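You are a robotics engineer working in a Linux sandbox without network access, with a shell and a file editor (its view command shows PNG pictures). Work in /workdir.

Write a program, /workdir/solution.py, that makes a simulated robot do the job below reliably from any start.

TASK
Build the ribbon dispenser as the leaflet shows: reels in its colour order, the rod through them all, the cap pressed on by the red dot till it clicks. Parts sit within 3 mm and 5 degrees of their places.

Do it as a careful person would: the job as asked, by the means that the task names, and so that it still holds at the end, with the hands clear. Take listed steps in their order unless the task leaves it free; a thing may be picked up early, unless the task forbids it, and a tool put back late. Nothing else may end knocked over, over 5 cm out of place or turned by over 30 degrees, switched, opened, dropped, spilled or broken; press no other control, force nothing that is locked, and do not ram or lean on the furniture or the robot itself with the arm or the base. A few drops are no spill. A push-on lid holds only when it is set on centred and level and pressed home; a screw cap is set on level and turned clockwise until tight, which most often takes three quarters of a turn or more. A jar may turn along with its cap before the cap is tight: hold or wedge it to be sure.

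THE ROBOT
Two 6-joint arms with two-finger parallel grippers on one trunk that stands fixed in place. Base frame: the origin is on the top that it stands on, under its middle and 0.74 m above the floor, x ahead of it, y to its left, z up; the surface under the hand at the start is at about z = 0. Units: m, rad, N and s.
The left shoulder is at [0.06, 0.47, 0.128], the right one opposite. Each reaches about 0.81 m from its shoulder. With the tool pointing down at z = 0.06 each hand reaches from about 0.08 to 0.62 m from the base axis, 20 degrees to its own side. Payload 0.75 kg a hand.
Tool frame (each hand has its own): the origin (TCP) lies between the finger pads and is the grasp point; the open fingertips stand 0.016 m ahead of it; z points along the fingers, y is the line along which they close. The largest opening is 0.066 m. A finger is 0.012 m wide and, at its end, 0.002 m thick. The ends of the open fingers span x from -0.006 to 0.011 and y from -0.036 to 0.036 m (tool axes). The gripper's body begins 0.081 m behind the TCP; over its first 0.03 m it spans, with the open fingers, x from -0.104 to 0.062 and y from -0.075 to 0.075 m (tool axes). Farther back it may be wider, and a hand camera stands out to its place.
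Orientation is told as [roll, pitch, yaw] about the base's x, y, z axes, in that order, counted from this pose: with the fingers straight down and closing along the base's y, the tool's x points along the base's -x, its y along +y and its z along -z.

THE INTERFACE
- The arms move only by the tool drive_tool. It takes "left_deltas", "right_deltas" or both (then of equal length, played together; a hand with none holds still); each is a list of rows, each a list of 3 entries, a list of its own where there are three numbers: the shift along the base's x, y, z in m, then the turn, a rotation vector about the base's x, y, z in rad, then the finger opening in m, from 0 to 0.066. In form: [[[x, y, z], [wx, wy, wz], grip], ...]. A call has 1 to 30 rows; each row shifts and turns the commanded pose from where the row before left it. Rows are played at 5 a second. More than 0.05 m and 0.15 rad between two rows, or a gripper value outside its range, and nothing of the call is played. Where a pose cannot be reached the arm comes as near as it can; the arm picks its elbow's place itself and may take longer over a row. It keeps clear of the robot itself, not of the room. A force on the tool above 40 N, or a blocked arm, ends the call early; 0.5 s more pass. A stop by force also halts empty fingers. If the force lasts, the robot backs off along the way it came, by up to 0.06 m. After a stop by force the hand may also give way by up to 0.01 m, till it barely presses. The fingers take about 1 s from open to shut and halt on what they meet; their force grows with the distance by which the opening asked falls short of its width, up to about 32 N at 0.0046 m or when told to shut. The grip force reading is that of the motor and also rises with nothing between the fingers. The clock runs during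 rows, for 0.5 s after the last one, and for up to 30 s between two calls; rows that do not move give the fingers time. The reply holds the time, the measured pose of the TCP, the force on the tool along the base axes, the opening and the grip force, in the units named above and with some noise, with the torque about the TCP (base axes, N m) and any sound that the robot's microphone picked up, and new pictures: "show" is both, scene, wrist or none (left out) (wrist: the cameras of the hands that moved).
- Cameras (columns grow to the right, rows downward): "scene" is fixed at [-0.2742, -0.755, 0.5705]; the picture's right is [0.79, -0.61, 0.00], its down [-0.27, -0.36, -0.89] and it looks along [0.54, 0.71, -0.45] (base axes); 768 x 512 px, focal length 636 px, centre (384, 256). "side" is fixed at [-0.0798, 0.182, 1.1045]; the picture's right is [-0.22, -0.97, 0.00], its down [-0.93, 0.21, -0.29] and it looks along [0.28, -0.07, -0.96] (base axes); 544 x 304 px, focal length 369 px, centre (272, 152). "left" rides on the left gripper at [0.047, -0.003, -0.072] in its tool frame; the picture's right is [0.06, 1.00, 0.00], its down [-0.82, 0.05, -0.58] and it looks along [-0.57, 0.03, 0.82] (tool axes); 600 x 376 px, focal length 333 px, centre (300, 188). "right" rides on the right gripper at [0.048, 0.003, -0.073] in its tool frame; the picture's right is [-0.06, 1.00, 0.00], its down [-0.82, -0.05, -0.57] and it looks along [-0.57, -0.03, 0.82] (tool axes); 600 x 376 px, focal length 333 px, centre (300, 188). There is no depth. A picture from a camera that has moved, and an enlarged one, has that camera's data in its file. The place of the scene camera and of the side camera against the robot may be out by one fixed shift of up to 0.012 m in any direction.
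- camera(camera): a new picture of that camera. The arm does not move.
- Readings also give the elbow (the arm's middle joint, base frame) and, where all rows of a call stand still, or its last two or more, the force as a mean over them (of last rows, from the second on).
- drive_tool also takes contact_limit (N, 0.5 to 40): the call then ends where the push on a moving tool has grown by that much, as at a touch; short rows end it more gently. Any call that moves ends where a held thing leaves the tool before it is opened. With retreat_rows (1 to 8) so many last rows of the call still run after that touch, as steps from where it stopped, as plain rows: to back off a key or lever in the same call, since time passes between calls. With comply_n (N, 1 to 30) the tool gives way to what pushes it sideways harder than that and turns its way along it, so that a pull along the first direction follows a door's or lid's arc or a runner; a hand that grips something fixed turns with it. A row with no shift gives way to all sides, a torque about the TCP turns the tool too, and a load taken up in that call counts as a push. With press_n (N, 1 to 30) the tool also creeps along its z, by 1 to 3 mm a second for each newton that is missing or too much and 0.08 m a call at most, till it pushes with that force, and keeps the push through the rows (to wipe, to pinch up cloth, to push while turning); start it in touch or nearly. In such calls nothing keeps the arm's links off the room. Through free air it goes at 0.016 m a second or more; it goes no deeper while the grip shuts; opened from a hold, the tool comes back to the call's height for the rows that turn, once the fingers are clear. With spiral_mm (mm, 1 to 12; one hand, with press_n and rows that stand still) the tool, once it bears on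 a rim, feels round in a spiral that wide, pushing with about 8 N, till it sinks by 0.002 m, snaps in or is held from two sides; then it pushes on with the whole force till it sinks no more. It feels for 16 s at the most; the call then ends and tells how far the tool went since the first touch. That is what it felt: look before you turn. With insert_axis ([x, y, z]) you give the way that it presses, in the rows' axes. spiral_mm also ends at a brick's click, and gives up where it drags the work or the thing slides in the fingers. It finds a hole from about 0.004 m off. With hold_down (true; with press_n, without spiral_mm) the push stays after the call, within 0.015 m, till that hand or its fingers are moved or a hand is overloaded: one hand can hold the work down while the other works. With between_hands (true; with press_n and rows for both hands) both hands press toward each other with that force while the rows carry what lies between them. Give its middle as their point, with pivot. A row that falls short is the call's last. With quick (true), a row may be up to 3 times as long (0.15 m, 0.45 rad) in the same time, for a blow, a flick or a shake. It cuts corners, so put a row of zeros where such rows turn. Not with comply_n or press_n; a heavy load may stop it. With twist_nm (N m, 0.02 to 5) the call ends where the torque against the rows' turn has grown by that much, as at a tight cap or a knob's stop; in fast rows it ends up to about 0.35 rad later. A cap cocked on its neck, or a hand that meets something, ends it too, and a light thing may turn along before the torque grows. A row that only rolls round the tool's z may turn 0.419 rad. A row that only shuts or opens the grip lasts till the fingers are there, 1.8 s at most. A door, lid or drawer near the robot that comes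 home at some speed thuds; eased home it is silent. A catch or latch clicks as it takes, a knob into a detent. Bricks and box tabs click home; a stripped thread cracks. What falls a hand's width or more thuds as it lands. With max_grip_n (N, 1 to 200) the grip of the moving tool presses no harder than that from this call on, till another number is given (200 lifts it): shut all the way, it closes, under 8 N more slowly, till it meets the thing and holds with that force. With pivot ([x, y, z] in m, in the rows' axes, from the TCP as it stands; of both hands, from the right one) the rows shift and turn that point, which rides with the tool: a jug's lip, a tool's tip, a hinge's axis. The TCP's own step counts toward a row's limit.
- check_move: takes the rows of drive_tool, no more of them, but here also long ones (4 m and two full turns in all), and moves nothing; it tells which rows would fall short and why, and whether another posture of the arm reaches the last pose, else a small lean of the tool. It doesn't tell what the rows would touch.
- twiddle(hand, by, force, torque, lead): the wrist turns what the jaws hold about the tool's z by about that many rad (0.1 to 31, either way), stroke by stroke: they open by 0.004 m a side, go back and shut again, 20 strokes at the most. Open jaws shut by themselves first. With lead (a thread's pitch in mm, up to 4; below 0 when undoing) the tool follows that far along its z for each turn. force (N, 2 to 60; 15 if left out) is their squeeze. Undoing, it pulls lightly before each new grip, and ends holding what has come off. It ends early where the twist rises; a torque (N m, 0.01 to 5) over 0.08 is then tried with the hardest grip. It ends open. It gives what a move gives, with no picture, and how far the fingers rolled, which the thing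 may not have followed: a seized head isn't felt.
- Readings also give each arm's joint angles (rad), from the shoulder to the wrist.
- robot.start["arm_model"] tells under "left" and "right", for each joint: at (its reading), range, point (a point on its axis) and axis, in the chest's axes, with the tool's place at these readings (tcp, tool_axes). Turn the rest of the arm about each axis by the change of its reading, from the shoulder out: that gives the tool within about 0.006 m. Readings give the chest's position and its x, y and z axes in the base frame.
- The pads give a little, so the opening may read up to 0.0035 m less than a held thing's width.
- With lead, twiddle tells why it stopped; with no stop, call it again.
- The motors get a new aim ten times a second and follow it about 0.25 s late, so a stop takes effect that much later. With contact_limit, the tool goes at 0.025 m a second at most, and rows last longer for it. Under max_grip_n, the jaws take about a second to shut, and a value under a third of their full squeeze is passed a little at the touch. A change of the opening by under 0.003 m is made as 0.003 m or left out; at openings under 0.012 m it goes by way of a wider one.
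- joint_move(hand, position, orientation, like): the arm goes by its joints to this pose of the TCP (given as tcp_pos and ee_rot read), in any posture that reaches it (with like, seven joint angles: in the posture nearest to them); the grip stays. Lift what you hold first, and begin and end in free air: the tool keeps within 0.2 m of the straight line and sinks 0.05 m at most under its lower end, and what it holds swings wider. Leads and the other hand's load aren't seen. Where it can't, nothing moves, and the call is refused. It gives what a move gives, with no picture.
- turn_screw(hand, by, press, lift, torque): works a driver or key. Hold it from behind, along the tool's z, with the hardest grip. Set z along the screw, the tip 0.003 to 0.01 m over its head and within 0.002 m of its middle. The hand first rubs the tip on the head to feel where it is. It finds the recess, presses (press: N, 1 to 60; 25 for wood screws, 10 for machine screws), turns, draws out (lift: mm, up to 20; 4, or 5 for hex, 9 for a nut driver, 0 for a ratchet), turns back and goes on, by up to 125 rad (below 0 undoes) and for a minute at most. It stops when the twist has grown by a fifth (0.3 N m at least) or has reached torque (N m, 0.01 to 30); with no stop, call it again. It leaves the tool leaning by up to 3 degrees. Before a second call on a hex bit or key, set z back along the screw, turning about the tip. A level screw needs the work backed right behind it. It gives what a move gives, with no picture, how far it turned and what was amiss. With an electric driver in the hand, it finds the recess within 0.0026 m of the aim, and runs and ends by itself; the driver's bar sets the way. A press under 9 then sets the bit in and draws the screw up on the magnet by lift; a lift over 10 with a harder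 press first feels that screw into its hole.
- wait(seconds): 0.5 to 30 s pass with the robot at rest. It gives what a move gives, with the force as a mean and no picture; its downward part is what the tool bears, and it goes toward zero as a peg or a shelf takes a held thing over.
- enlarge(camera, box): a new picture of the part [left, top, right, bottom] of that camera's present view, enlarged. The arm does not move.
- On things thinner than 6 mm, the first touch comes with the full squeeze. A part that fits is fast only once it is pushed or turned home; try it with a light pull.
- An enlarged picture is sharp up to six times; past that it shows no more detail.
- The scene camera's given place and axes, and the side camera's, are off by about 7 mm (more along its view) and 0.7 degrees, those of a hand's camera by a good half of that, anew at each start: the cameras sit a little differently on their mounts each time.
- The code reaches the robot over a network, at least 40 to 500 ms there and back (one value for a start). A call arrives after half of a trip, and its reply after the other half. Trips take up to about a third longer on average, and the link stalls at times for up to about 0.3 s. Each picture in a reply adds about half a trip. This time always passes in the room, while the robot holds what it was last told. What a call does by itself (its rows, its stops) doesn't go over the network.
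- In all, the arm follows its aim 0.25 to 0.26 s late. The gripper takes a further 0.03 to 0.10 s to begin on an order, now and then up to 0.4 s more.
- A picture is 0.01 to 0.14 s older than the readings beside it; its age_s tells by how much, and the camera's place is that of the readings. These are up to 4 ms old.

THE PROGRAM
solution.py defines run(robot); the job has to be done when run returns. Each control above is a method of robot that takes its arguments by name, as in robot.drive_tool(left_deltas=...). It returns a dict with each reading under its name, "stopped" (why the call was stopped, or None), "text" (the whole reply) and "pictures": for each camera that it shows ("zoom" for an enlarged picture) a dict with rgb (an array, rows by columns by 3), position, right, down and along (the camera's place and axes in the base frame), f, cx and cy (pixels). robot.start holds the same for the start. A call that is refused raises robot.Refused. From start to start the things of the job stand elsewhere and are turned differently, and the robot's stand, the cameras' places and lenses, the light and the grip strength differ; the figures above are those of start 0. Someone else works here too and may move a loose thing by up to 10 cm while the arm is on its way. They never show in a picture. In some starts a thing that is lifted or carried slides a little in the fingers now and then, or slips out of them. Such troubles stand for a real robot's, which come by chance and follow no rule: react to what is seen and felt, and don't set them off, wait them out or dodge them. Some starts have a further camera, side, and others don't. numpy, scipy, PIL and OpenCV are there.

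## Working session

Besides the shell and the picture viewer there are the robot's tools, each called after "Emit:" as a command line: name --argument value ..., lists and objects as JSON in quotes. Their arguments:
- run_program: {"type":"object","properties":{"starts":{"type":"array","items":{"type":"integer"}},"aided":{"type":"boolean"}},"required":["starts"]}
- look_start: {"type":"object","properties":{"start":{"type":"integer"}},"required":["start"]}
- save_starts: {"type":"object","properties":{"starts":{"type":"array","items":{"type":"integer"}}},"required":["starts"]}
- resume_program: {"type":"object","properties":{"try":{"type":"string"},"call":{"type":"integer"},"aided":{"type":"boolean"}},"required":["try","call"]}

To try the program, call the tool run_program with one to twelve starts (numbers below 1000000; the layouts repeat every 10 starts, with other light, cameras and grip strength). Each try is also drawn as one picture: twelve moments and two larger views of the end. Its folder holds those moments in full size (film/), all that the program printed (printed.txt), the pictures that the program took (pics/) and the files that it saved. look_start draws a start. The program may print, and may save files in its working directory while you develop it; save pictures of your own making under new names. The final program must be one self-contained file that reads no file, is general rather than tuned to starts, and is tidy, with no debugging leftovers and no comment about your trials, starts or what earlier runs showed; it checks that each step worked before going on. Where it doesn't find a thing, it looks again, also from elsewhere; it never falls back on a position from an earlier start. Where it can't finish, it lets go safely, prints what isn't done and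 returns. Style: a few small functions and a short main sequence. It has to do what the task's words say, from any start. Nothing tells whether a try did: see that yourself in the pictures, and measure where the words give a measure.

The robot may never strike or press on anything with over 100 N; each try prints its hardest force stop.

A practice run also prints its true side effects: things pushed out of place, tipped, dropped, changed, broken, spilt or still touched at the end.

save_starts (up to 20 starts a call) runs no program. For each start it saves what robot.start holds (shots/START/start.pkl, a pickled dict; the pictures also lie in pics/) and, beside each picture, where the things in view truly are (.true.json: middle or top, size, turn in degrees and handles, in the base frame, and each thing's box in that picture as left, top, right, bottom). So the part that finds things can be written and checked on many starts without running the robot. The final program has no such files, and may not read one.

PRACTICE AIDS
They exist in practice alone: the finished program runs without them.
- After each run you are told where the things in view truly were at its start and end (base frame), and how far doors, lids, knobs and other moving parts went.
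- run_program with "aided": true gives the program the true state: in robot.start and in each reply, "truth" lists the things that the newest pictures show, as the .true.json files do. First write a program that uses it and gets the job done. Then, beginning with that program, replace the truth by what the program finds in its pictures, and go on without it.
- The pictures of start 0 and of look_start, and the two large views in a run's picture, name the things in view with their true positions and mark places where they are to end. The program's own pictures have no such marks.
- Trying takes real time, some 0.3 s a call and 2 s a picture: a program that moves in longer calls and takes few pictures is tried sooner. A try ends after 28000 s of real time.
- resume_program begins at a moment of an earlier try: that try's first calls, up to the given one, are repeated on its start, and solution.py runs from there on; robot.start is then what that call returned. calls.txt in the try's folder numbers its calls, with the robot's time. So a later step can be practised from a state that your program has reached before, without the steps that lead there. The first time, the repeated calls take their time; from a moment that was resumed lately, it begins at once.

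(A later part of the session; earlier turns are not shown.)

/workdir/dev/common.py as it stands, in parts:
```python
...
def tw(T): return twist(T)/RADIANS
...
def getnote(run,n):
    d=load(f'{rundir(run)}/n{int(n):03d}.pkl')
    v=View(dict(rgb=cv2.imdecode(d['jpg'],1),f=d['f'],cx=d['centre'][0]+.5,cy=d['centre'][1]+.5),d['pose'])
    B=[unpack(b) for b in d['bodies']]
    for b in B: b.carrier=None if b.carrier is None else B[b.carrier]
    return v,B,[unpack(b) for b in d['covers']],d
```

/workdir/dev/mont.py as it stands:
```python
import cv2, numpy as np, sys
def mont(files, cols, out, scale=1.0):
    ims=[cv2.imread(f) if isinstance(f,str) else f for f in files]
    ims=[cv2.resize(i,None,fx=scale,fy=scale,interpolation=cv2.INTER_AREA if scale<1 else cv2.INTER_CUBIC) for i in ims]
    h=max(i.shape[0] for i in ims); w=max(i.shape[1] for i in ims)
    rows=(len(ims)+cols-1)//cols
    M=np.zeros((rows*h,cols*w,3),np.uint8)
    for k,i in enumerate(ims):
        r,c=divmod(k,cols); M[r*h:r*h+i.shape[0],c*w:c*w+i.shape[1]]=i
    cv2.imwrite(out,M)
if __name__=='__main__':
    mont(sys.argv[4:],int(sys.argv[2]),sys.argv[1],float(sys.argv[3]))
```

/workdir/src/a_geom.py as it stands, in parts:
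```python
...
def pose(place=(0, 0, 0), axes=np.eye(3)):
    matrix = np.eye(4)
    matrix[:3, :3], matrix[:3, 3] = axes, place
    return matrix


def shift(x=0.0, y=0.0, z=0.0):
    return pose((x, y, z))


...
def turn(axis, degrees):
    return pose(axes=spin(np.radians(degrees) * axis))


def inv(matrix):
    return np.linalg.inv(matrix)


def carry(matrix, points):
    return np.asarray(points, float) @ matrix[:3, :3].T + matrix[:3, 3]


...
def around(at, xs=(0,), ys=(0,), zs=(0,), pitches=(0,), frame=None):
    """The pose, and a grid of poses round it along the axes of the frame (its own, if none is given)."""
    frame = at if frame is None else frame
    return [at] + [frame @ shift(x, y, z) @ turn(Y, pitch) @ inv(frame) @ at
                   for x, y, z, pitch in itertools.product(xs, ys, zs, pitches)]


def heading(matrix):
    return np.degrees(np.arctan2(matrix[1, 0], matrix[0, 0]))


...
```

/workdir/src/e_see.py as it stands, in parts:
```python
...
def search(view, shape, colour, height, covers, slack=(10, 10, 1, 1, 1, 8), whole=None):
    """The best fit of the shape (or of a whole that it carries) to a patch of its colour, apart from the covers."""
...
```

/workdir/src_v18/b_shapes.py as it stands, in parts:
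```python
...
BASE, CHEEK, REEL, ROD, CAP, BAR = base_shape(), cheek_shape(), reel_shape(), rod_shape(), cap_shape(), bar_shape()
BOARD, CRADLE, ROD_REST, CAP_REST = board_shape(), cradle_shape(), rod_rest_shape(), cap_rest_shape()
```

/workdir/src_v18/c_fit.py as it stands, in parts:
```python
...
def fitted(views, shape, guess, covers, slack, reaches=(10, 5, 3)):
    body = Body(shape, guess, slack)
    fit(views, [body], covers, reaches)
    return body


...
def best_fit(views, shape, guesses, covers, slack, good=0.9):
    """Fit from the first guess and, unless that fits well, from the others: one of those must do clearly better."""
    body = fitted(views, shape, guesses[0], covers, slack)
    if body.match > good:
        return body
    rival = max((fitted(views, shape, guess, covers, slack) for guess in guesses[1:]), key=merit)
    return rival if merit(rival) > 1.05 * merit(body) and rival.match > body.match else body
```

```bash
cd /workdir; for s in 32 35; do echo == $s; grep -v "stops so far" runs/019_start$s/log.txt | head -40; done
```

```text
== 32
[c5 t13 p1] #1 mount ['None 0.98/128 [ 0.4 -2.7  3.2 -0.1  0.1 -0. ]']
[c5 t13 p2] #2 base ['None 0.00/0 [-0.  0.  0.  0.  0. -0.]']
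[c8 t20 p4] #3 base ['None 0.00/0 [0. 0. 0. 0. 0. 0.]']
[c12 t28 p6] #4 base ['None 0.00/0 [0. 0. 0. 0. 0. 0.]']
[c15 t36 p7] #5 base ['None 0.00/0 [0. 0. 0. 0. 0. 0.]']
[c19 t44 p8] #6 base ['None 0.00/0 [-0. -0.  0.  0.  0. -0.]']
[c22 t51 p10] #7 base ['None 0.00/0 [ 0.  0.  0.  0.  0. -0.]']
[c22 t51 p10] TROUBLE cheek the base is not found
[c27 t60 p12] #8 base ['None 0.00/0 [0. 0. 0. 0. 0. 0.]']
[c30 t66 p13] #9 base ['None 0.00/0 [0. 0. 0. 0. 0. 0.]']
[c33 t73 p15] #10 base ['None 0.00/0 [0. 0. 0. 0. 0. 0.]']
[c36 t80 p16] #11 base ['None 0.00/0 [-0.  0.  0.  0.  0. -0.]']
[c39 t87 p18] #12 base ['None 0.00/0 [ 0.  0.  0.  0.  0. -0.]']
[c42 t94 p19] #13 base ['None 0.00/0 [-0.  0.  0.  0.  0. -0.]']
[c42 t94 p19] TROUBLE cheek the base is not found
[c47 t103 p21] #14 base ['None 0.00/0 [0. 0. 0. 0. 0. 0.]']
[c50 t109 p23] #15 base ['None 0.00/0 [0. 0. 0. 0. 0. 0.]']
[c53 t116 p24] #16 base ['None 0.00/0 [0. 0. 0. 0. 0. 0.]']
[c56 t123 p25] #17 base ['None 0.00/0 [0. 0. 0. 0. 0. 0.]']
[c60 t131 p27] #18 base ['None 0.00/0 [0. 0. 0. 0. 0. 0.]']
[c63 t138 p29] #19 base ['None 0.00/0 [ 0.  0.  0.  0.  0. -0.]']
[c63 t138 p29] TROUBLE cheek the base is not found
[c68 t148 p30] #20 base ['None 0.00/0 [0. 0. 0. 0. 0. 0.]']
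[c71 t154 p32] #21 base ['None 0.00/0 [0. 0. 0. 0. 0. 0.]']
[c74 t161 p34] #22 base ['None 0.00/0 [0. 0. 0. 0. 0. 0.]']
[c77 t168 p35] #23 base ['None 0.00/0 [-0.  0.  0.  0.  0. -0.]']
[c80 t175 p37] #24 base ['None 0.00/0 [0. 0. 0. 0. 0. 0.]']
[c83 t182 p38] #25 base ['None 0.00/0 [0. 0. 0. 0. 0. 0.]']
[c83 t182 p38] TROUBLE cheek the base is not found
[c88 t191 p40] #26 base ['None 0.00/0 [0. 0. 0. 0. 0. 0.]']
[c91 t197 p42] #27 base ['None 0.00/0 [0. 0. 0. 0. 0. 0.]']
[c94 t204 p44] #28 base ['None 0.00/0 [0. 0. 0. 0. 0. 0.]']
[c97 t212 p45] #29 base ['None 0.00/0 [-0.  0.  0.  0.  0. -0.]']
[c100 t218 p46] #30 base ['None 0.00/0 [-0. -0.  0.  0.  0. -0.]']
[c103 t225 p48] #31 base ['None 0.00/0 [0. 0. 0. 0. 0. 0.]']
[c103 t225 p48] TROUBLE cheek the base is not found
== 35
[c6 t15 p1] #1 mount ['None 0.96/129 [-3.2 -0.2 10.8 -0.1 -0.1  0. ]']
[c6 t15 p3] #2 base ['None 0.00/0 [0. 0. 0. 0. 0. 0.]']
[c9 t21 p4] #3 base ['None 0.00/0 [0. 0. 0. 0. 0. 0.]']
[c12 t28 p6] #4 base ['None 0.00/0 [-0. -0.  0.  0.  0. -0.]']
[c15 t35 p7] #5 base ['None 0.00/0 [0. 0. 0. 0. 0. 0.]']
[c19 t43 p9] #6 base ['None 0.00/0 [0. 0. 0. 0. 0. 0.]']
[c22 t50 p11] #7 base ['None 0.00/0 [0. 0. 0. 0. 0. 0.]']
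[c22 t50 p11] TROUBLE cheek the base is not found
[c27 t59 p12] #8 base ['None 0.00/0 [0. 0. 0. 0. 0. 0.]']
[c30 t64 p14] #9 base ['None 0.00/0 [0. 0. 0. 0. 0. 0.]']
[c33 t71 p15] #10 base ['None 0.00/0 [ 0.  0.  0.  0.  0. -0.]']
[c36 t78 p17] #11 base ['None 0.00/0 [0. 0. 0. 0. 0. 0.]']
[c39 t85 p19] #12 base ['None 0.00/0 [-0.  0.  0.  0.  0. -0.]']
[c42 t92 p20] #13 base ['None 0.00/0 [0. 0. 0. 0. 0. 0.]']
[c42 t92 p20] TROUBLE cheek the base is not found
[c47 t101 p22] #14 base ['None 0.00/0 [0. 0. 0. 0. 0. 0.]']
[c50 t107 p24] #15 base ['None 0.00/0 [0. 0. 0. 0. 0. 0.]']
[c53 t114 p26] #16 base ['None 0.00/0 [ 0.  0.  0.  0.  0. -0.]']
[c56 t120 p27] #17 base ['None 0.00/0 [-0.  0.  0.  0.  0. -0.]']
[c60 t129 p29] #18 base ['None 0.00/0 [0. 0. 0. 0. 0. 0.]']
[c63 t136 p31] #19 base ['None 0.00/0 [ 0. -0.  0.  0.  0.  0.]']
[c63 t136 p31] TROUBLE cheek the base is not found
[c68 t145 p33] #20 base ['None 0.00/0 [0. 0. 0. 0. 0. 0.]']
[c71 t151 p35] #21 base ['None 0.00/0 [0. 0. 0. 0. 0. 0.]']
[c74 t158 p36] #22 base ['None 0.00/0 [0. 0. 0. 0. 0. 0.]']
[c77 t165 p38] #23 base ['None 0.00/0 [ 0.  0.  0.  0.  0. -0.]']
[c80 t172 p40] #24 base ['None 0.00/0 [-0.  0.  0.  0.  0. -0.]']
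[c83 t179 p42] #25 base ['None 0.00/0 [0. 0. 0. 0. 0. 0.]']
[c83 t179 p42] TROUBLE cheek the base is not found
[c88 t188 p44] #26 base ['None 0.00/0 [0. 0. 0. 0. 0. 0.]']
[c91 t194 p45] #27 base ['None 0.00/0 [0. 0. 0. 0. 0. 0.]']
[c95 t203 p47] #28 base ['None 0.00/0 [0. 0. 0. 0. 0. 0.]']
[c98 t210 p49] #29 base ['None 0.00/0 [0. 0. 0. 0. 0. 0.]']
[c101 t216 p50] #30 base ['None 0.00/0 [ 0.  0.  0.  0.  0. -0.]']
[c104 t223 p52] #31 base ['None 0.00/0 [ 0. -0.  0.  0.  0.  0.]']
[c104 t223 p52] TROUBLE cheek the base is not found
```

```bash
cd /workdir/dev; cat > t_own.py <<'E'
from common import *
for r in ('019_start32','019_start35','019_start30','019_start34'):
    v,B,C,d=getnote(r,2)
    for c in C[:2]: print(r, carry(inv(c.pose), v.pose[:3,3]))
E
python3 t_own.py; grep -h " mount " ../runs/01[6-9]_*/log.txt | awk '{$1=$2=$3="";print}'
```

```text
019_start32 [-735.54  -71.42  -88.54]
019_start32 [ 48.62   3.81 -82.29]
019_start35 [-734.18  -72.12  -83.99]
019_start35 [ 49.2    5.19 -79.61]
019_start30 [-738.44  -71.32  -80.71]
019_start30 [ 51.12   2.48 -75.15]
019_start34 [-732.69  -70.75  -70.32]
019_start34 [ 45.57   4.35 -73.65]
   #1 mount ['None 0.96/130 [ 1.2 0.2 3.7 -0.1 0.1 -0.2]']
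   #31 mount ['None 0.98/130 [-0.8 -0.5 8.1 0.1 0.5 0.4]']
   #1 mount ['None 0.99/130 [ 2.9 -0.4 -7.5 -0.1 0.1 -0.7]']
   #29 mount ['None 0.99/130 [ 1.2 -1. -4.8 0.5 0.2 0.1]']
   #1 mount ['None 0.97/130 [ 0.5 -0.7 -5.3 -0.2 -0.2 -0.4]']
   #33 mount ['None 0.98/130 [ 1.6 -1. -5.1 0.3 -0.3 0.4]']
   #1 mount ['None 0.98/130 [-1.2 -1.3 8.9 -0.3 0.2 0.2]']
   #29 mount ['None 0.96/130 [-3.1 1.2 3.1 0.7 0. 0.2]']
   #1 mount ['None 0.98/130 [ 0.3 -1.2 5.5 -0.4 0.4 0. ]']
   #33 mount ['None 0.97/130 [ 0. -0.3 -8.8 0.6 -0.2 0.4]']
   #1 mount ['None 0.98/128 [ 0.4 -2.7 3.2 -0.1 0.1 -0. ]']
   #1 mount ['None 0.98/130 [-1. -1. -4.1 0. -0.1 -0.1]']
   #31 mount ['None 0.97/129 [ 2.4 1.1 -0.1 0.5 0.3 0. ]']
   #1 mount ['None 0.99/130 [ 0.1 0.9 -7.6 -0.4 0.3 0.2]']
   #31 mount ['None 0.97/130 [ 3.1 -1. 1. 0.1 0.4 0. ]']
   #1 mount ['None 0.96/129 [-3.2 -0.2 10.8 -0.1 -0.1 0. ]']
   #1 mount ['None 0.98/130 [-4.2 0.7 -2.8 -0.1 -0.1 -0.6]']
   #29 mount ['None 0.96/130 [-1.1 -0.8 -4.7 0.4 0.2 -0.5]']
   #1 mount ['None 0.98/130 [ 0.1 -2. -1.4 -0.7 -0.3 -0.3]']
   #29 mount ['None 0.96/129 [3.3 0.4 0.1 0.4 0.5 0.1]']
   #1 mount ['None 0.97/130 [ 1. 0.7 -6.1 -0.5 0.4 0.2]']
   #33 mount ['None 0.98/130 [ 0.7 1.1 -3.6 0. 0.3 0.2]']
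   #1 mount ['None 0.99/129 [-0.4 2. -0.3 -0.3 -0.3 -0.2]']
   #56 mount ['None 0.97/130 [ 1.6 -1.2 -6.4 0.3 -0.3 0.4]']
```

View /workdir/runs/019_start34/film.png

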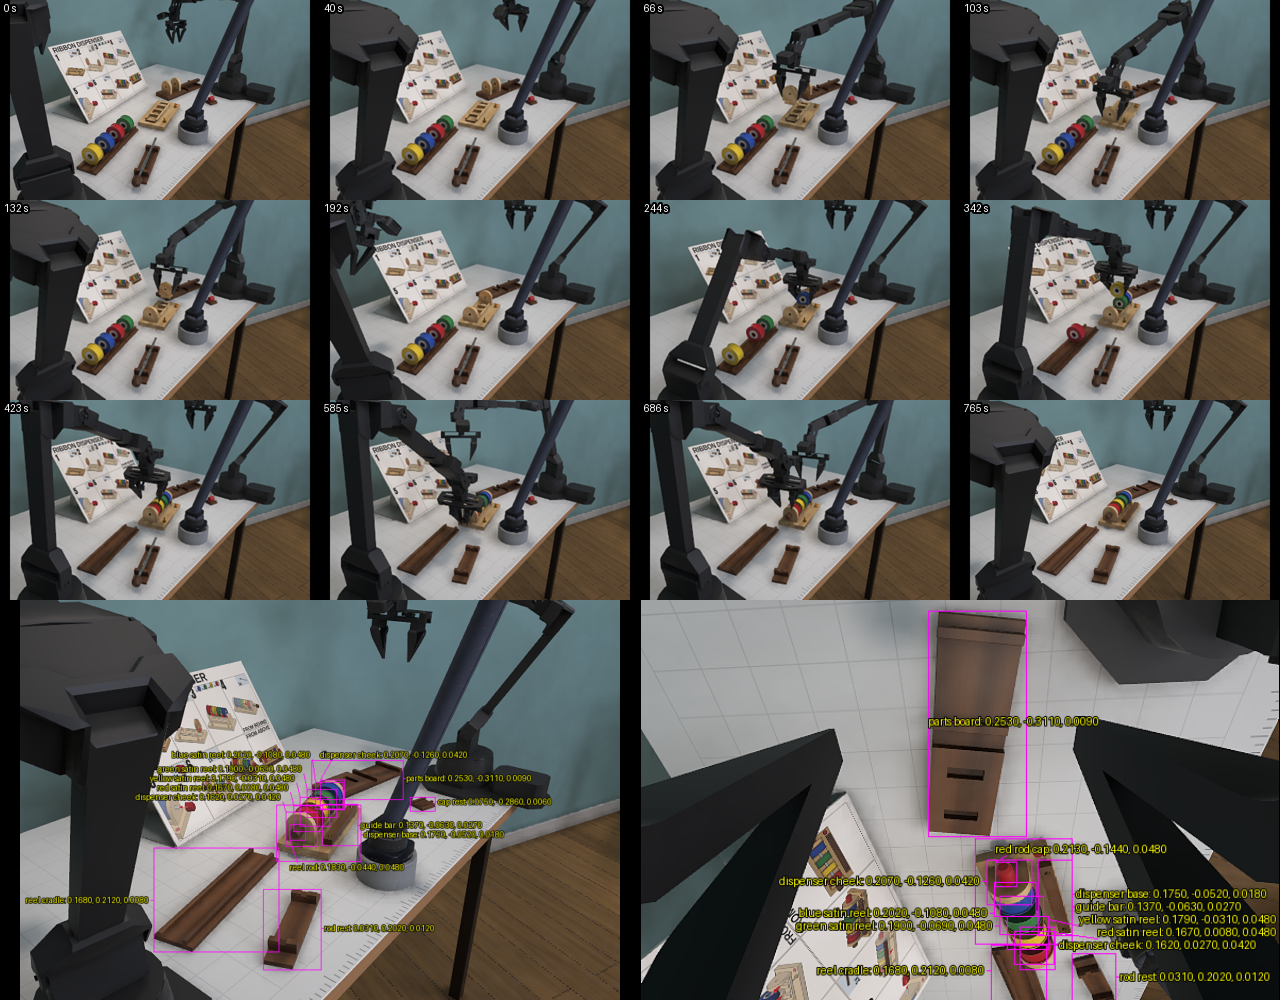

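```bash
cd /workdir; grep -v "stops so far" runs/019_start34/log.txt | tail -32 | cut -c1-250; cat dev/p_reach.py | head -40; ls runs/019_start34/film; tail -30 runs/019_start34/calls.txt | cut -c1-150
```

```text
[c357 t674 p75]   << drive_tool {'heard': 'snap'}
[c357 t674 p75] press [ 4.71  0.22 -0.69  0.17  0.34 -0.49] [ 4.23  0.53 -0.34  0.36  0.05 -0.13] [-25.32  -1.66   7.26] [15.9  -4.77  1.28]
[c365 t688 p76] #143 sight right whole 0.93/1049 [ 2.1 -0.2 -0.1  0.   0.1 -0. ] ['BASE 0.98/240 [-0.   0.1  0.2  0.2  0.  -0.1]', 'CHEEK 0.99/44', 'CHEEK 0.98/98', 'REEL 0.99/119', 'REEL 1.00/135', 'REEL 1.00/163', 'REEL 0.93/166', 'ROD 0.00/0', 'CA
[c365 t688 p76]    learn right [ 2.13 -0.32 -0.42 -0.46  0.11  0.1 ] chi 13.7
[c365 t688 p76] #144 measure cap [ 0.9  0.4  0.3 -0.2  0.1  0.7] ['CAP 0.92/77 [ 0.9  0.4  0.3 -0.2  0.1  0.7]']
[c365 t688 p76] placed cap True [ 0.93  0.37  0.3  -0.22  0.15  0.67]
[c371 t704 p79] #145 rest ['BOARD 0.88/257 [-0.  -0.  -0.1 -0.1  0.   0. ]']
[c371 t704 p79] #146 guide bar ['BAR 0.92/97 [ 0.3 -0.2 -0.  -0.  -0.  -0. ]']
[c372 t704 p79] hold (0, 0, 12.5) 5 0 margin 10
[c376 t715 p80] #147 pick guide bar [0.6 1.  0.2 0.  0.1 0.1] z 23.6 ['BAR 0.95/121 [-4.4  1.  -0.4  0.   0.1  0.1]']
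[c377 t715 p80] hold (0, 0, 12.5) 5 0 margin 10
[c380 t723 p80] grip 16.7 [ 0.19  0.94  0.06 -0.26 -0.06 -0.13]
[c384 t733 p81] #148 sight right whole 0.92/365 [-0.7  1.3  0.2  1.1 -0.1 -0.1] ['BASE 0.94/37 [-1.1 -0.1  0.2 -0.3  0.1  0. ]', 'CHEEK 0.79/16', 'CHEEK 0.00/0', 'REEL 0.00/0', 'REEL 0.98/37', 'REEL 0.93/276', 'REEL 0.00/0', 'ROD 1.00/3', 'CAP 0.00/0
[c384 t733 p81]    learn right [ 0.43  1.19 -0.15  0.69 -0.01 -0.06] chi 2.66
[c384 t733 p81] #149 measure guide bar [-2.6  0.1 -0.2  0.  -0.8 -0.2] ['BAR 0.96/119 [-2.6  0.1 -0.2  0.  -0.8 -0.2]']
[c384 t733 p81]    truth guide bar est-true [-1.29  3.99 -0.38] yaw -74.0 tilt 0 est pitch 0.61
[c390 t744 p81] #150 sight right whole 0.92/386 [-0.  -0.1 -0.4  0.1  0.4  0. ] ['BASE 0.97/80 [-1.2 -0.1 -0.2 -0.5  0.4  0. ]', 'CHEEK 0.96/50', 'CHEEK 0.00/0', 'REEL 0.98/39', 'REEL 0.00/0', 'REEL 0.97/189', 'REEL 0.00/0', 'ROD 1.00/11', 'CAP 0.00/
[c390 t744 p81]    learn right [ 0.27  0.68 -0.54  0.76  0.43 -0.03] chi 5.89
[c390 t744 p81] #151 measure guide bar [ 0.4  0.   0.4  0.3 -0.1  0. ] ['BAR 0.98/119 [ 0.4  0.   0.4  0.3 -0.1  0. ]']
[c390 t744 p81]    truth guide bar est-true [-1.85  2.75 -0.71] yaw -74.0 tilt 1 est pitch 0.12
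[c390 t744 p81] line up guide bar [ 0.  0. 17.] [-0.42  0.15  0.3   0.25 -0.52  0.15] in hand [  -1.09   -0.08   12.48 -179.41   -0.34    9.35]
[c391 t747 p81] enter guide bar [-1.25  0.    8.56  0.31  0.32  0.07] [0.8 7.3 1.4]
[c392 t747 p81] #152 sight right whole 0.91/371 [-0.   0.6 -0.2  0.5  0.1  0.1] ['BASE 0.99/85 [-1.1 -0.1 -0.  -0.5  0.5  0. ]', 'CHEEK 0.96/54', 'CHEEK 0.00/0', 'REEL 0.99/46', 'REEL 0.00/0', 'REEL 0.97/154', 'REEL 0.00/0', 'ROD 1.00/9', 'CAP 0.00/0
[c392 t747 p81]    learn right [ 0.12  0.88 -0.64  1.29  0.53  0.07] chi 11.28
[c392 t747 p81] #153 measure guide bar [ 0.1 -0.  -0.8 -0.1  0.6 -0. ] ['BAR 0.98/117 [ 0.1 -0.  -0.8 -0.1  0.6 -0. ]']
[c392 t747 p81]    truth guide bar est-true [-2.17  2.46 -1.2 ] yaw -74.0 tilt 2 est pitch -1.27
[c392 t747 p81] entered guide bar [-1.27 -0.29  8.29 -0.27  0.78 -0.04] in hand [  -0.9    -0.04   13.26 -179.51   -0.37    8.45]
[c393 t749 p81] lower [-0.91 -0.18  7.03  0.11  0.11 -0.06] [-0.3  2.6  0.3]
[c397 t755 p82] #154 sight right whole 0.93/986 [ 0.  -0.4  0.1 -1.1 -0.5 -0.3] ['BASE 0.88/117 [-0.8  0.9 -0.2  1.1  0.1 -0.5]', 'CHEEK 0.97/83', 'CHEEK 0.00/0', 'REEL 0.97/188', 'REEL 0.95/167', 'REEL 0.97/304', 'REEL 0.00/0', 'ROD 1.00/9', 'CAP 0.
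[c397 t755 p82]    learn right [ 0.09  0.03 -0.5   0.23 -0.04 -0.27] chi 1.66
[c397 t755 p82] #155 measure guide bar [ 0.  -0.6 -0.7  0.1  0.4  0.6] ['BAR 0.98/113 [ 0.  -0.6 -0.7  0.1  0.4  0.6]']
[c397 t755 p82] placed guide bar True [ 0.05 -0.56 -0.7   0.07  0.37  0.64]

def run(robot):
    bench = Bench(robot); arm = bench.left
    travel(arm, lookout(arm, *OUTER))
    def why(*goals):
        try: rows = arm.rows([arm.path(goals[:c + 1])[-1] for c in range(len(goals))], whole=True)
        except Trouble as e: return False
        return 'would fall short' not in robot.check_move(left_deltas=rows)['text']
    def margin(h, to):
        lo, hi = -24, 40
        for _ in range(5):
            m = (lo + hi) / 2
            g = pose(m * to) @ h
            if why(g @ shift(z=-80), g): lo = m
            else: hi = m
        return lo
    for x, y, yaw in [(190, 389, -61), (211, 435, -101), (200, 376, -101)]:
        p = shift(x, y, 38) @ turn(Z, yaw); print(x, y, yaw)
        to = unit(np.array([60 - x, 470 - y, 0.]))
        arm.grip = 38
        for side in (90, -90):
            print('  flat', side, [margin(p @ turn(X, roll) @ tool_pose((0, 0, 28), side, 0), to) for roll in (0, -20, -35, -50)])
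        for arm.grip in (66, 60):
            print('  round', arm.grip, [margin(p @ turn(X, -28) @ hold_pose(arm, (0, 0, 10), lean), to) for lean in (20, 5, -10)])
00_0s.png
01_40s.png
02_66s.png
03_103s.png
04_132s.png
05_192s.png
06_244s.png
07_342s.png
08_423s.png
09_585s.png
10_686s.png
11_765s.png
371 704.1 s camera
372 708.1 s check_move
373 711.3 s drive_tool
374 713.4 s drive_tool
375 715.2 s drive_tool
376 715.5 s camera
377 716.9 s check_move
378 718.8 s drive_tool
379 721.2 s drive_tool
380 723.0 s drive_tool
381 726.3 s drive_tool
382 731.1 s drive_tool
383 733.1 s drive_tool
384 733.4 s camera
385 736.1 s drive_tool
386 737.9 s drive_tool
387 739.7 s drive_tool
388 741.5 s drive_tool
389 743.5 s drive_tool
390 743.8 s camera
391 746.6 s drive_tool
392 746.9 s camera
393 749.4 s drive_tool
394 751.0 s drive_tool
395 753.6 s drive_tool
396 755.4 s drive_tool
397 755.7 s camera
398 761.7 s drive_tool
399 763.5 s drive_tool
400 765.3 s drive_tool
```

```bash
cd /workdir/dev; for r in ../runs/01[6-9]_*; do echo -n "$(basename $r) "; grep -h "pick " $r/log.txt | grep " z " | sed -E 's/.*pick ([a-z ]+) \[.* z ([0-9.-]+) .*/\1 \2;/' | tr -d '\n' | sed 's/ reel//g; s/guide //g'; echo; done
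cat > t_caprest.py <<'E'
from common import *
import re
for r in sorted(glob.glob('/workdir/runs/01[6-9]_*')):
    for l in open(r+'/log.txt'):
        m=re.search(r'#(\d+) pick cap',l)
        if not m: continue
        try: v,B,C,d=getnote(r,m.group(1))
        except Exception as e: continue
        cap=B[0]
        T=d['truth']; T=T['things'] if isinstance(T,dict) else T
        g=shift(*cap.pose[:2,3])@turn(Z,heading(cap.pose))
        rest=best_fit([v],CAP_REST,around(g,(-4,0,4),(-4,0,4)),C+[cap],(5,5,3,1,1,4),good=1)
        c2=fitted([v],CAP,rest.pose@shift(z=20),C+[rest],(3,1,0.3,1,0.2,1))
        print(r[-11:],'cap z %.1f'%cap.pose[2,3],'%.2f'%cap.match,'rest z %.1f'%rest.pose[2,3],'%.2f/%.0f'%(rest.match,rest.seen),tw(inv(rest.pose)@cap.pose),'on rest %.2f'%c2.match,tw(inv(rest.pose)@c2.pose))
E
python3 t_caprest.py
```

```text
016_start26 
017_start36 
018_start21 cheek 49.8;cheek 48.0;blue 39.7;green 38.0;yellow 38.9;
018_start23 cheek 49.4;cheek 49.3;blue 39.0;green 38.7;yellow 38.9;red 38.4;rod 24.1;cap 11.5;cap 18.8;cap 20.1;cap 21.6;cap 20.5;
018_start26 cheek 50.0;cheek 49.6;cheek 48.2;blue 42.4;blue 42.5;green 39.3;yellow 41.5;yellow 41.4;red 39.2;rod 22.7;cap 19.7;cap 19.8;cap 20.8;cap 20.7;bar 23.6;
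019_start30 cheek 50.4;cheek 48.7;blue 40.3;green 38.2;yellow 38.3;red 38.3;rod 23.5;cap 20.4;bar 23.9;
019_start31 cheek 49.3;cheek 48.1;blue 39.0;green 37.9;yellow 38.4;red 37.7;rod 21.8;cap 21.0;bar 25.5;
019_start32 
019_start33 cheek 49.2;cheek 49.3;blue 39.3;green 37.7;yellow 38.0;red 37.8;rod 22.9;
019_start34 cheek 49.4;cheek 48.2;blue 36.7;green 37.8;yellow 37.8;red 38.4;rod 23.5;cap 21.8;bar 23.6;
019_start35 
019_start37 cheek 50.2;cheek 48.5;blue 41.4;green 39.3;yellow 39.9;red 39.3;red 47.2;rod 23.3;cap 21.0;bar 24.0;
019_start38 cheek 49.2;cheek 48.8;blue 39.3;blue 47.5;green 37.6;yellow 38.0;red 37.6;rod 22.3;cap 17.6;cap 17.6;cap 17.6;cap 18.0;
019_start39 cheek 49.7;cheek 47.9;blue 39.0;green 38.2;yellow 38.8;red 38.4;rod 24.5;cap 21.1;cap 21.2;bar 22.5;
019_start46 cheek 49.9;cheek 48.0;blue 42.7;blue 42.9;green 39.2;yellow 41.1;red 38.8;rod 22.2;cap 18.9;cap 19.0;bar 22.8;
018_start23 cap z 11.5 0.61 rest z -2.7 0.56/146 [ 6.72  7.96 14.15  0.15  0.96  1.36] on rest 0.51 [-1.14  2.09 19.99  0.01  0.03 -0.6 ]
018_start23 cap z 18.8 0.62 rest z -1.6 0.60/134 [ 3.01  2.26 20.35 -0.1  -1.05 -0.33] on rest 0.64 [ 2.64  2.16 19.99 -0.04 -0.04 -0.  ]
018_start23 cap z 20.1 0.61 rest z -2.1 0.62/128 [ 4.9   2.03 22.06  0.3   2.09 -2.94] on rest 0.46 [-0.51  0.25 19.85  0.01 -0.04 -0.32]
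018_start23 cap z 21.6 0.65 rest z -2.8 0.53/120 [ 6.73  6.25 24.31 -0.31  0.78  0.77] on rest 0.50 [-0.5   1.49 20.01  0.02 -0.01 -0.65]
018_start23 cap z 20.5 0.61 rest z 3.0 0.33/132 [ 4.47  2.85 17.48  0.11  1.81  3.94] on rest 0.61 [-0.6  -1.66 20.01  0.02  0.04  0.74]
018_start26 cap z 19.7 0.97 rest z -1.8 0.88/140 [ 1.39 -0.05 21.55  0.09  0.63  0.3 ] on rest 0.97 [ 0.59  0.03 20.47 -0.05  0.08  0.31]
018_start26 cap z 19.8 0.94 rest z -2.0 0.75/140 [ 3.15 -0.13 21.76  0.19 -0.51  0.11] on rest 0.94 [ 2.28 -0.05 20.59 -0.08 -0.05  0.03]
018_start26 cap z 20.8 0.98 rest z -2.0 0.49/140 [ 5.36 -0.37 22.78  0.42  2.17  0.59] on rest 0.93 [ 4.06 -0.29 20.29 -0.13  0.15  0.66]
018_start26 cap z 20.7 0.97 rest z -2.0 0.58/126 [ 6.63 -0.32 22.7   0.3   2.13  0.78] on rest 0.96 [ 5.03 -0.18 20.36 -0.06  0.14  0.79]
019_start30 cap z 20.4 0.90 rest z -1.5 0.86/134 [ 1.59  0.04 21.88 -0.12  0.19  0.36] on rest 0.90 [ 0.45  0.04 20.5   0.03  0.03  0.27]
019_start31 cap z 21.0 0.94 rest z -1.0 0.91/141 [ 1.62 -0.17 21.99  0.5   0.3   0.07] on rest 0.93 [ 0.59 -0.13 20.6  -0.2   0.03  0.08]
019_start34 cap z 21.8 0.87 rest z -0.3 0.86/141 [ 1.27  0.19 22.06 -0.46  0.4   0.18] on rest 0.87 [ 0.46  0.19 20.53 -0.32  0.05  0.24]
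019_start37 cap z 21.0 0.92 rest z -1.4 0.82/149 [-0.13  0.25 22.32 -0.99 -0.93 -0.13] on rest 0.92 [-0.61  0.24 20.49  0.02 -0.08 -0.06]
019_start38 cap z 17.6 0.94 rest z -4.8 0.91/138 [ 1.36 -0.16 22.4   0.16 -1.    0.26] on rest 0.93 [-0.09 -0.01 20.53  0.15 -0.06  0.11]
019_start38 cap z 17.6 0.93 rest z -4.5 0.86/138 [ 1.08 -0.01 22.15  0.09 -1.13  0.35] on rest 0.92 [-0.25  0.01 20.51 -0.16 -0.07  0.21]
019_start38 cap z 17.6 0.92 rest z -4.5 0.89/138 [ 1.64  0.07 22.09 -0.23 -1.    0.19] on rest 0.92 [ 0.4   0.08 20.51 -0.2  -0.05  0.22]
019_start38 cap z 18.0 0.94 rest z -4.3 0.92/138 [ 1.75  0.04 22.22 -0.45 -0.95  0.24] on rest 0.94 [ 0.42  0.06 20.51 -0.16 -0.06  0.28]
019_start39 cap z 21.1 0.94 rest z -0.9 0.82/144 [ 1.27 -0.03 22.07 -0.23 -0.52  0.22] on rest 0.93 [ 0.13 -0.   20.55 -0.2  -0.04  0.21]
019_start39 cap z 21.2 0.96 rest z -0.9 0.89/140 [ 1.22  0.09 22.13 -0.94 -0.45  0.35] on rest 0.96 [ 0.01  0.14 20.55 -0.22 -0.03  0.32]
019_start46 cap z 18.9 0.95 rest z -3.0 0.92/134 [ 1.59 -0.16 21.86  0.31  0.4   0.34] on rest 0.95 [ 0.53 -0.06 20.5   0.01  0.05  0.23]
019_start46 cap z 19.0 0.96 rest z -3.1 0.94/132 [ 1.26 -0.14 22.04  0.39  0.06  0.34] on rest 0.96 [ 0.06 -0.06 20.51 -0.04  0.02  0.3 ]
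```

```bash
cd /workdir/dev; for r in ../runs/018_start26 ../runs/019_*; do echo "== $r"; grep -v "stops so far" $r/log.txt | awk '/pick cap/{f=7} f>0{print; f--}' | grep -v "sight\|learn\|hold (" | cut -c1-210; done 2>&1 | head -90
```

```text
== ../runs/018_start26
[c358 t594 p51] #118 pick cap [ 3.3  2.2 -0.2 -0.1 -0.9 -1. ] z 19.7 ['CAP 0.97/84 [ 3.3  2.2 -0.2 -0.1 -0.9 -1. ]']
[c362 t601 p51] grip 21.2 [-1.51  0.23 -0.4   0.14 -0.32 -0.18]
[c366 t610 p51] #120 measure cap [ 1.5  0.  -1.   0.   0.1 -0.4] ['CAP 0.96/92 [ 1.5  0.  -1.   0.   0.1 -0.4]']
[c366 t610 p51]    truth reel rod est-true [-4.3  -1.33 -0.79] yaw 3.0 tilt 90 est pitch -0.13
[c413 t684 p53] #127 pick cap [ 6.  -0.4  0.  -0.  -0.3  0.7] z 19.8 ['CAP 0.94/84 [ 6.   4.6  8.7 -0.  -0.3  0.7]']
[c417 t691 p53] grip 21.1 [-0.25  0.73 -0.65  0.15  0.12  0.29]
[c421 t700 p54] #129 measure cap [-0.4  0.1 -0.7 -0.1  1.  -0.4] ['CAP 0.94/84 [-0.4  0.1 -0.7 -0.1  1.  -0.4]']
[c421 t700 p54]    truth reel rod est-true [-3.13 -9.53 -3.68] yaw 5.0 tilt 91 est pitch -0.44
[c464 t766 p56] #136 pick cap [10.6 -1.5  1.  -0.1  2.4 -0.3] z 20.8 ['CAP 0.98/85 [ 5.6 -1.5  9.7 -0.1  2.4 -0.3]']
[c469 t774 p56] #137 pick cap [ 0.4 -0.2 -0.1 -0.   0.1  0.1] z 20.7 ['CAP 0.97/82 [ 0.4 -0.2 -0.1 -0.   0.1  0.1]']
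[c476 t786 p56] grip 21.0 [ 0.61 -0.66 -0.21 -0.   -0.07 -0.19]
[c481 t797 p57] #139 measure cap [-1.3  0.1 -0.8 -0.1  0.9 -0.5] ['CAP 0.90/84 [-1.3  0.1 -0.8 -0.1  0.9 -0.5]']
[c481 t797 p57]    truth reel rod est-true [-3.79 -9.53 -3.48] yaw 4.0 tilt 91 est pitch -0.57
== ../runs/019_start30
[c294 t570 p53] #120 pick cap [ 1.   0.5  0.7  0.  -0.6 -0.8] z 20.4 ['CAP 0.90/81 [ 1.   0.5  0.7  0.  -0.6 -0.8]']
[c299 t579 p53] grip 21.4 [-1.23  0.1  -0.5  -0.01  0.   -0.17]
[c303 t589 p54] #122 measure cap [ 0.5  0.1 -1.3 -0.   0.7 -0.8] ['CAP 0.94/84 [ 0.5  0.1 -1.3 -0.   0.7 -0.8]']
[c303 t589 p54]    truth reel rod est-true [ 2.84 -2.72 -0.87] yaw 0.0 tilt 91 est pitch -0.65
== ../runs/019_start31
[c357 t637 p41] #130 pick cap [ 1.5  1.2  1.3 -0.2 -0.8 -0.4] z 21.0 ['CAP 0.94/84 [ 1.5  1.2  1.3 -0.2 -0.8 -0.4]']
[c364 t649 p41] grip 21.2 [-0.77  0.22 -0.13 -0.06 -0.32 -0.27]
[c371 t663 p42] #132 measure cap [ 0.   0.1 -0.8  0.2  0.2 -0.6] ['CAP 0.91/84 [ 0.   0.1 -0.8  0.2  0.2 -0.6]']
[c371 t663 p42]    truth reel rod est-true [-9.28  0.9  -0.16] yaw 5.0 tilt 91 est pitch -0.19
== ../runs/019_start32
== ../runs/019_start33
== ../runs/019_start34
[c320 t610 p73] #134 pick cap [ 0.6  0.1  1.  -0.2  0.2 -0.5] z 21.8 ['CAP 0.87/80 [ 0.6  0.1  1.  -0.2  0.2 -0.5]']
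[c329 t628 p74] grip 21.1 [-0.09  0.2   0.07 -0.12 -0.16  0.12]
[c333 t637 p74] #136 measure cap [-0.5  0.  -0.8  0.2  0.9 -0.2] ['CAP 0.90/80 [-0.5  0.  -0.8  0.2  0.9 -0.2]']
[c333 t637 p74]    truth reel rod est-true [-1.89  0.25 -1.17] yaw 19.0 tilt 91 est pitch -0.12
== ../runs/019_start35
== ../runs/019_start37
[c357 t635 p103] #139 pick cap [-0.   1.1  1.4 -0.4  0.9  0. ] z 21.0 ['CAP 0.92/77 [-0.   1.1  1.4 -0.4  0.9  0. ]']
[c374 t648 p104] grip 21.1 [ 0.15  0.65 -0.9  -0.21 -0.09 -0.2 ]
[c379 t658 p107] #141 measure cap [-0.7  0.2 -1.8 -0.1  0.3 -0.8] ['CAP 0.91/83 [-0.7  0.2 -1.8 -0.1  0.3 -0.8]']
[c379 t658 p107]    truth reel rod est-true [ 0.26 -4.32 -0.97] yaw 14.0 tilt 91 est pitch -1.05
== ../runs/019_start38
[c367 t624 p94] #145 pick cap [ 1.   2.7 -2.3  0.2 -1.1  3.6] z 17.6 ['CAP 0.94/82 [ 1.   2.7 -2.3  0.2 -1.1  3.6]']
[c372 t631 p94] TROUBLE cap a move was cut short: stopped in row 2 (right hand): the force on the tool passed its limit at 40 N (the readings are from after the stop); the commanded pose is now the measured one
[c381 t642 p95] #146 pick cap [-0.9 -1.7  0.  -0.2 -0.2 -0.2] z 17.6 ['CAP 0.93/83 [-0.9 -1.7  0.  -0.2 -0.2 -0.2]']
[c386 t649 p95] grip 26.6 [-0.71  0.2   0.07  0.15 -0.13  0.19]
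[c386 t649 p95] TROUBLE cap the fingers did not get hold
[c387 t650 p95] TROUBLE cap a move was cut short: stopped in row 3 (right hand): the force on the tool passed its limit at 66 N (the readings are from after the stop); the commanded pose is now the measured one
[c394 t658 p95] #147 pick cap [-1.2 -1.9  0.  -0.2 -0.1 -0.5] z 17.6 ['CAP 0.92/83 [-1.2 -1.9  0.  -0.2 -0.1 -0.5]']
[c400 t667 p95] grip 26.6 [ 0.4  -0.11  0.68  0.08  0.2  -0.26]
[c400 t667 p95] TROUBLE cap the fingers did not get hold
[c407 t675 p95] #148 pick cap [ 0.2 -0.6  0.3 -0.1  0.1  0.1] z 18.0 ['CAP 0.94/83 [ 0.2 -0.6  0.3 -0.1  0.1  0.1]']
[c413 t684 p95] grip 26.6 [-0.54 -0.28  0.5   0.1   0.12  0.08]
[c413 t684 p95] TROUBLE cap the fingers did not get hold
== ../runs/019_start39
[c335 t557 p40] #134 pick cap [ 1.3  0.2  0.8 -0.2 -0.6 -0.9] z 21.1 ['CAP 0.94/84 [ 1.3  0.2  0.8 -0.2 -0.6 -0.9]']
[c346 t574 p40] grip 26.7 [ 0.68 -0.43  0.29  0.23  0.04 -0.16]
[c346 t574 p40] TROUBLE cap the fingers did not get hold
[c354 t584 p40] #135 pick cap [-1.5  1.4  0.1 -0.2 -0.1 -0.1] z 21.2 ['CAP 0.96/82 [-1.5  1.4  0.1 -0.2 -0.1 -0.1]']
[c359 t592 p40] grip 21.1 [ 0.26 -0.24 -0.35  0.01 -0.14  0.01]
[c363 t601 p40] #137 measure cap [-0.9  0.1 -0.7  0.3  0.9 -0.3] ['CAP 0.92/82 [-0.9  0.1 -0.7  0.3  0.9 -0.3]']
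[c363 t601 p40]    truth reel rod est-true [-3.72 -2.07 -0.02] yaw -1.0 tilt 91 est pitch -0.47
== ../runs/019_start46
[c402 t652 p52] #144 pick cap [ 3.4  2.  -0.9  0.  -0.7 -0.6] z 18.9 ['CAP 0.95/82 [ 3.4  2.  -0.9  0.  -0.7 -0.6]']
[c407 t660 p52] TROUBLE cap a move was cut short: stopped in row 2 (right hand): the force on the tool passed its limit at 40 N (the readings are from after the stop); the commanded pose is now the measured one
[c415 t670 p52] #145 pick cap [-1.5  0.1  0.1 -0.  -0.2  0.2] z 19.0 ['CAP 0.96/80 [-1.5  0.1  0.1 -0.  -0.2  0.2]']
[c419 t676 p52] grip 21.1 [-0.92 -0.14 -0.49  0.12 -0.11 -0.19]
[c423 t685 p52] #147 measure cap [ 0.5  0.  -0.5  0.   0.6 -0.8] ['CAP 0.93/87 [ 0.5  0.  -0.5  0.   0.6 -0.8]']
[c423 t685 p52]    truth reel rod est-true [-3.67  0.19 -0.54] yaw -1.0 tilt 90 est pitch -0.21
```

```bash
cd /workdir/dev; for r in ../runs/019_start37 ../runs/019_start38; do echo "== $r"; grep -v "stops so far" $r/log.txt | grep -B22 -A10 "reel is not in its place" | grep -v "learn" | cut -c1-260; done 2>&1 | head -90
```

```text
== ../runs/019_start37
[c212 t391 p41]    truth red satin reel est-true [ 1.85 -0.85  0.69] yaw -83.0 tilt 1 est pitch 0.28
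[c214 t394 p41] #77 sight left whole 0.90/453 [-0.8  0.4 -0.4  0.3  0.4 -0. ] ['BASE 0.96/104 [-0.1  0.2  0.3  0.4  0.1 -0. ]', 'CHEEK 0.84/158', 'CHEEK 0.92/47', 'REEL 0.00/0', 'REEL 1.00/27', 'REEL 0.99/124']
[c214 t394 p41] #78 measure red reel [ 0.1  0.  -0.  -0.2  0.   0.1] ['REEL 0.91/317 [ 0.1  0.  -0.  -0.2  0.   0.1]']
[c214 t394 p41]    truth red satin reel est-true [ 2.01 -0.29  0.35] yaw -83.0 tilt 1 est pitch 0.61
[c214 t394 p41] line up red reel [ 3.  0. 22.] [-0.71 -0.36  0.95 -0.43 -0.6   0.27] in hand [   0.75    0.02    2.44   -0.17 -160.2    -0.29]
[c217 t398 p41] #79 sight left whole 0.91/678 [-0.2  0.3 -0.   0.1  0.1 -0. ] ['BASE 0.96/125 [-0.1  0.1  0.3  0.4  0.  -0. ]', 'CHEEK 0.79/182', 'CHEEK 0.92/44', 'REEL 0.92/34', 'REEL 0.97/158', 'REEL 0.98/139']
[c217 t398 p43] #80 measure red reel [ 0.  -0.  -0.1 -0.   0.1 -0.2] ['REEL 0.88/245 [ 0.  -0.  -0.1 -0.   0.1 -0.2]']
[c217 t398 p43]    truth red satin reel est-true [ 2.4  -0.44  0.63] yaw -84.0 tilt 0 est pitch 0.06
[c217 t398 p43] line up red reel [ 0.  0. 11.] [ 0.45 -1.    0.11 -0.16 -0.14 -0.42] in hand [   0.75   -0.02    2.5     0.05 -160.06   -0.39]
[c218 t403 p43] enter red reel [-0.89  0.12  1.37  0.03 -0.04 -0.08] [-2.1  2.2 -0.7]
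[c219 t403 p44] #81 sight left whole 0.91/890 [-0.2  0.6  0.2 -0.2 -0.1  0.1] ['BASE 0.94/174 [-0.2  0.1  0.4 -0.  -0.2 -0.1]', 'CHEEK 0.82/186', 'CHEEK 0.79/29', 'REEL 0.96/201', 'REEL 0.96/167', 'REEL 0.96/131']
[c219 t403 p45] #82 measure red reel [ 1.6  0.1 -0.4 -0.4 -0.8 -0.2] ['REEL 0.87/225 [ 1.6  0.1 -0.4 -0.4 -0.8 -0.2]']
[c219 t403 p45]    truth red satin reel est-true [ 2.69 -2.59 -0.52] yaw -83.0 tilt 0 est pitch 0.7
[c219 t403 p45] entered red reel [ 1.09 -0.44  0.89 -0.23 -0.64 -0.4 ] in hand [  -0.62    0.05    3.44    0.2  -160.81   -1.01]
[c220 t408 p45] lower [ 0.26 -0.04 -0.75  0.13 -0.08 -0.38] [0.1 0.7 0.5]
[c224 t413 p46] #83 sight left whole 0.91/1061 [ 0.6 -1.5 -0.2 -0.3  0.  -0.1] ['BASE 0.92/194 [ 0.1  0.   0.1  0.  -0.  -0. ]', 'CHEEK 0.93/136', 'CHEEK 0.98/44', 'REEL 0.94/211', 'REEL 0.99/192', 'REEL 0.99/152', 'REEL 0.99/132']
[c224 t413 p46] #84 measure red reel [-0.5  0.1 -0.1 -0.1 -5.3 -0. ] ['REEL 0.98/159 [-0.5  0.1 -0.1 -0.1 -5.3 -0. ]']
[c224 t413 p46] placed red reel True [-0.51  0.08 -0.11 -0.13 -5.27 -0.  ]
[c224 t413 p46] TROUBLE red reel the red reel is not in its place
[c227 t416 p46] hold (0, 0, 3) 20 0 margin 10
[c229 t419 p46] #85 pick red reel [ 1.5  0.3 -1.2 -0.2 -0.2 -0. ] z 47.2 ['REEL 0.99/153 [ 1.5  0.3 -1.2 -0.2 -0.2 -0. ]']
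[c230 t419 p46] hold (0, 0, 3) 20 0 margin 10
[c235 t428 p46] grip 53.8 [-1.04 -1.15 -0.34  0.13 -0.08  0.21]
[c239 t435 p50] #86 sight left whole 0.76/230 [-1.5  0.1  1.   0.1 -0.7  0.2] ['BASE 0.86/146 [-0.5  0.   0.1  0.2  0.   0. ]', 'CHEEK 1.00/16', 'CHEEK 0.00/0', 'REEL 0.63/68', 'REEL 0.00/0', 'REEL 0.00/0']
[c239 t435 p50] #87 measure red reel [-4.   0.2  1.9 -0.1  4.6 -1.1] ['REEL 0.95/392 [-4.   0.2  1.9 -0.1  4.6 -1.1]']
[c239 t435 p50]    truth red satin reel est-true [ 2.11 -0.66 -0.15] yaw -84.0 tilt 4 est pitch -4.42
[c241 t442 p55] #88 sight left whole 0.86/324 [-0.1  0.7  0.3  0.6  0.1 -0.1] ['BASE 0.98/81 [-0.3  0.2 -0.3  0.   0.3  0.2]', 'CHEEK 0.86/145', 'CHEEK 0.63/33', 'REEL 0.00/0', 'REEL 0.00/0', 'REEL 0.85/68']
== ../runs/019_start38
[c121 t222 p29] #43 measure blue reel [ 0.   0.  -0.   0.1  0.   0.1] ['REEL 0.95/425 [ 0.   0.  -0.   0.1  0.   0.1]']
[c121 t222 p29]    truth blue satin reel est-true [ 3.   -1.43 -0.43] yaw -75.0 tilt 0 est pitch -0.58
[c121 t222 p29] line up blue reel [ 0.  0. 11.] [0.41 0.22 1.21 0.11 0.24 0.28] in hand [   1.6    -0.1    -2.99   -0.58 -174.44    0.71]
[c126 t230 p31] #44 sight left whole 0.83/206 [ 0.4 -0.2 -0.3 -0.1 -0.3  0. ] ['BASE 0.83/205 [ 0.   0.  -0.   0.  -0.1 -0. ]', 'CHEEK 0.00/0', 'CHEEK 0.00/0']
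[c126 t230 p31] #45 measure blue reel [-0.  -0.   0.   0.1  0.  -0. ] ['REEL 0.95/425 [-0.  -0.   0.   0.1  0.  -0. ]']
[c126 t230 p31]    truth blue satin reel est-true [ 2.64 -1.05 -0.17] yaw -76.0 tilt 0 est pitch -0.36
[c126 t230 p31] line up blue reel [ 0.  0. 11.] [-0.09 -0.   -0.5   0.13  0.28  0.07] in hand [   1.6    -0.11   -2.99   -0.52 -174.44    0.82]
[c127 t234 p31] enter blue reel [-1.74 -0.32  0.9  -0.01  0.11  0.15] [ 0.3 -1.5 -0.6]
[c128 t234 p32] #46 sight left whole 0.79/261 [-0.3 -0.1  0.2 -0.1  0.3  0.1] ['BASE 0.79/186 [ 0.   0.   0.1  0.  -0.1  0.1]', 'CHEEK 0.00/0', 'CHEEK 0.85/70']
[c128 t234 p32] #47 measure blue reel [-0.1  0.   0.   0.1  0.   0.1] ['REEL 0.93/404 [-0.1  0.   0.   0.1  0.   0.1]']
[c128 t234 p32]    truth blue satin reel est-true [ 2.97 -1.43  0.26] yaw -76.0 tilt 0 est pitch -0.2
[c128 t234 p32] entered blue reel [-1.67 -0.41  1.02  0.12 -0.12  0.16] in hand [   1.65   -0.09   -3.03   -0.71 -174.41    0.91]
[c129 t237 p32] lower [-1.1   1.03  1.1   0.07  0.06  0.17] [ 0.5 -0.8 -0.1]
[c130 t238 p32] lower [-0.27  0.3   1.31  0.02 -0.11 -0.07] [-1.5  5.4 -1.2]
[c131 t240 p32] lower [ 0.03  0.32 -0.08 -0.05 -0.28 -0.08] [-0.2  3.5 -1.5]
[c135 t246 p32] #48 sight left whole 0.89/619 [ 0.5  0.6  0.4  0.1  0.2 -0.5] ['BASE 0.93/202 [ 0.3  0.4  0.7  0.2  0.6 -0.4]', 'CHEEK 0.00/0', 'CHEEK 0.97/87', 'REEL 0.89/323']
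[c135 t246 p32] #49 measure blue reel [-2.7 -0.   4.8  0.  -1.2 -0.1] ['REEL 0.76/329 [-2.7 -0.   4.8  0.  -1.2 -0.1]']
[c135 t246 p32] placed blue reel True [-2.72 -0.01  4.84  0.05 -1.15 -0.09]
[c135 t246 p32] TROUBLE blue reel the blue reel is not in its place
[c138 t249 p32] hold (0, 0, 3) 20 0 margin 10
[c140 t251 p32] #50 pick blue reel [ 2.1  0.1 -5.8 -0.   0.8  0.5] z 47.5 ['REEL 0.94/331 [ 2.1  0.1 -5.8 -0.   0.8  0.5]']
[c141 t251 p32] hold (0, 0, 3) 20 0 margin 10
[c148 t263 p32] grip 53.8 [ 0.94  0.68 -0.13 -0.05  0.32  0.07]
[c151 t268 p32] #51 sight left whole 0.96/197 [ 0.  -0.5 -0.5 -0.3 -0.2  0.1] ['BASE 0.95/161 [-0.1 -0.2 -0.2 -0.  -0.2  0.1]', 'CHEEK 0.00/0', 'CHEEK 0.99/35']
[c151 t268 p32] #52 measure blue reel [ 1.   0.1  1.2 -0.2 -0.6 -0.1] ['REEL 0.92/388 [ 1.   0.1  1.2 -0.2 -0.6 -0.1]']
[c151 t268 p32]    truth blue satin reel est-true [ 3.57 -1.89 -0.22] yaw -76.0 tilt 1 est pitch -0.04
[c153 t271 p34] #53 sight left whole 0.83/230 [ 0.2  0.3  0.4  0.4  0.4 -0.2] ['BASE 0.83/232 [-0.   0.   0.1  0.   0.1 -0. ]', 'CHEEK 0.00/0', 'CHEEK 0.00/0']
```

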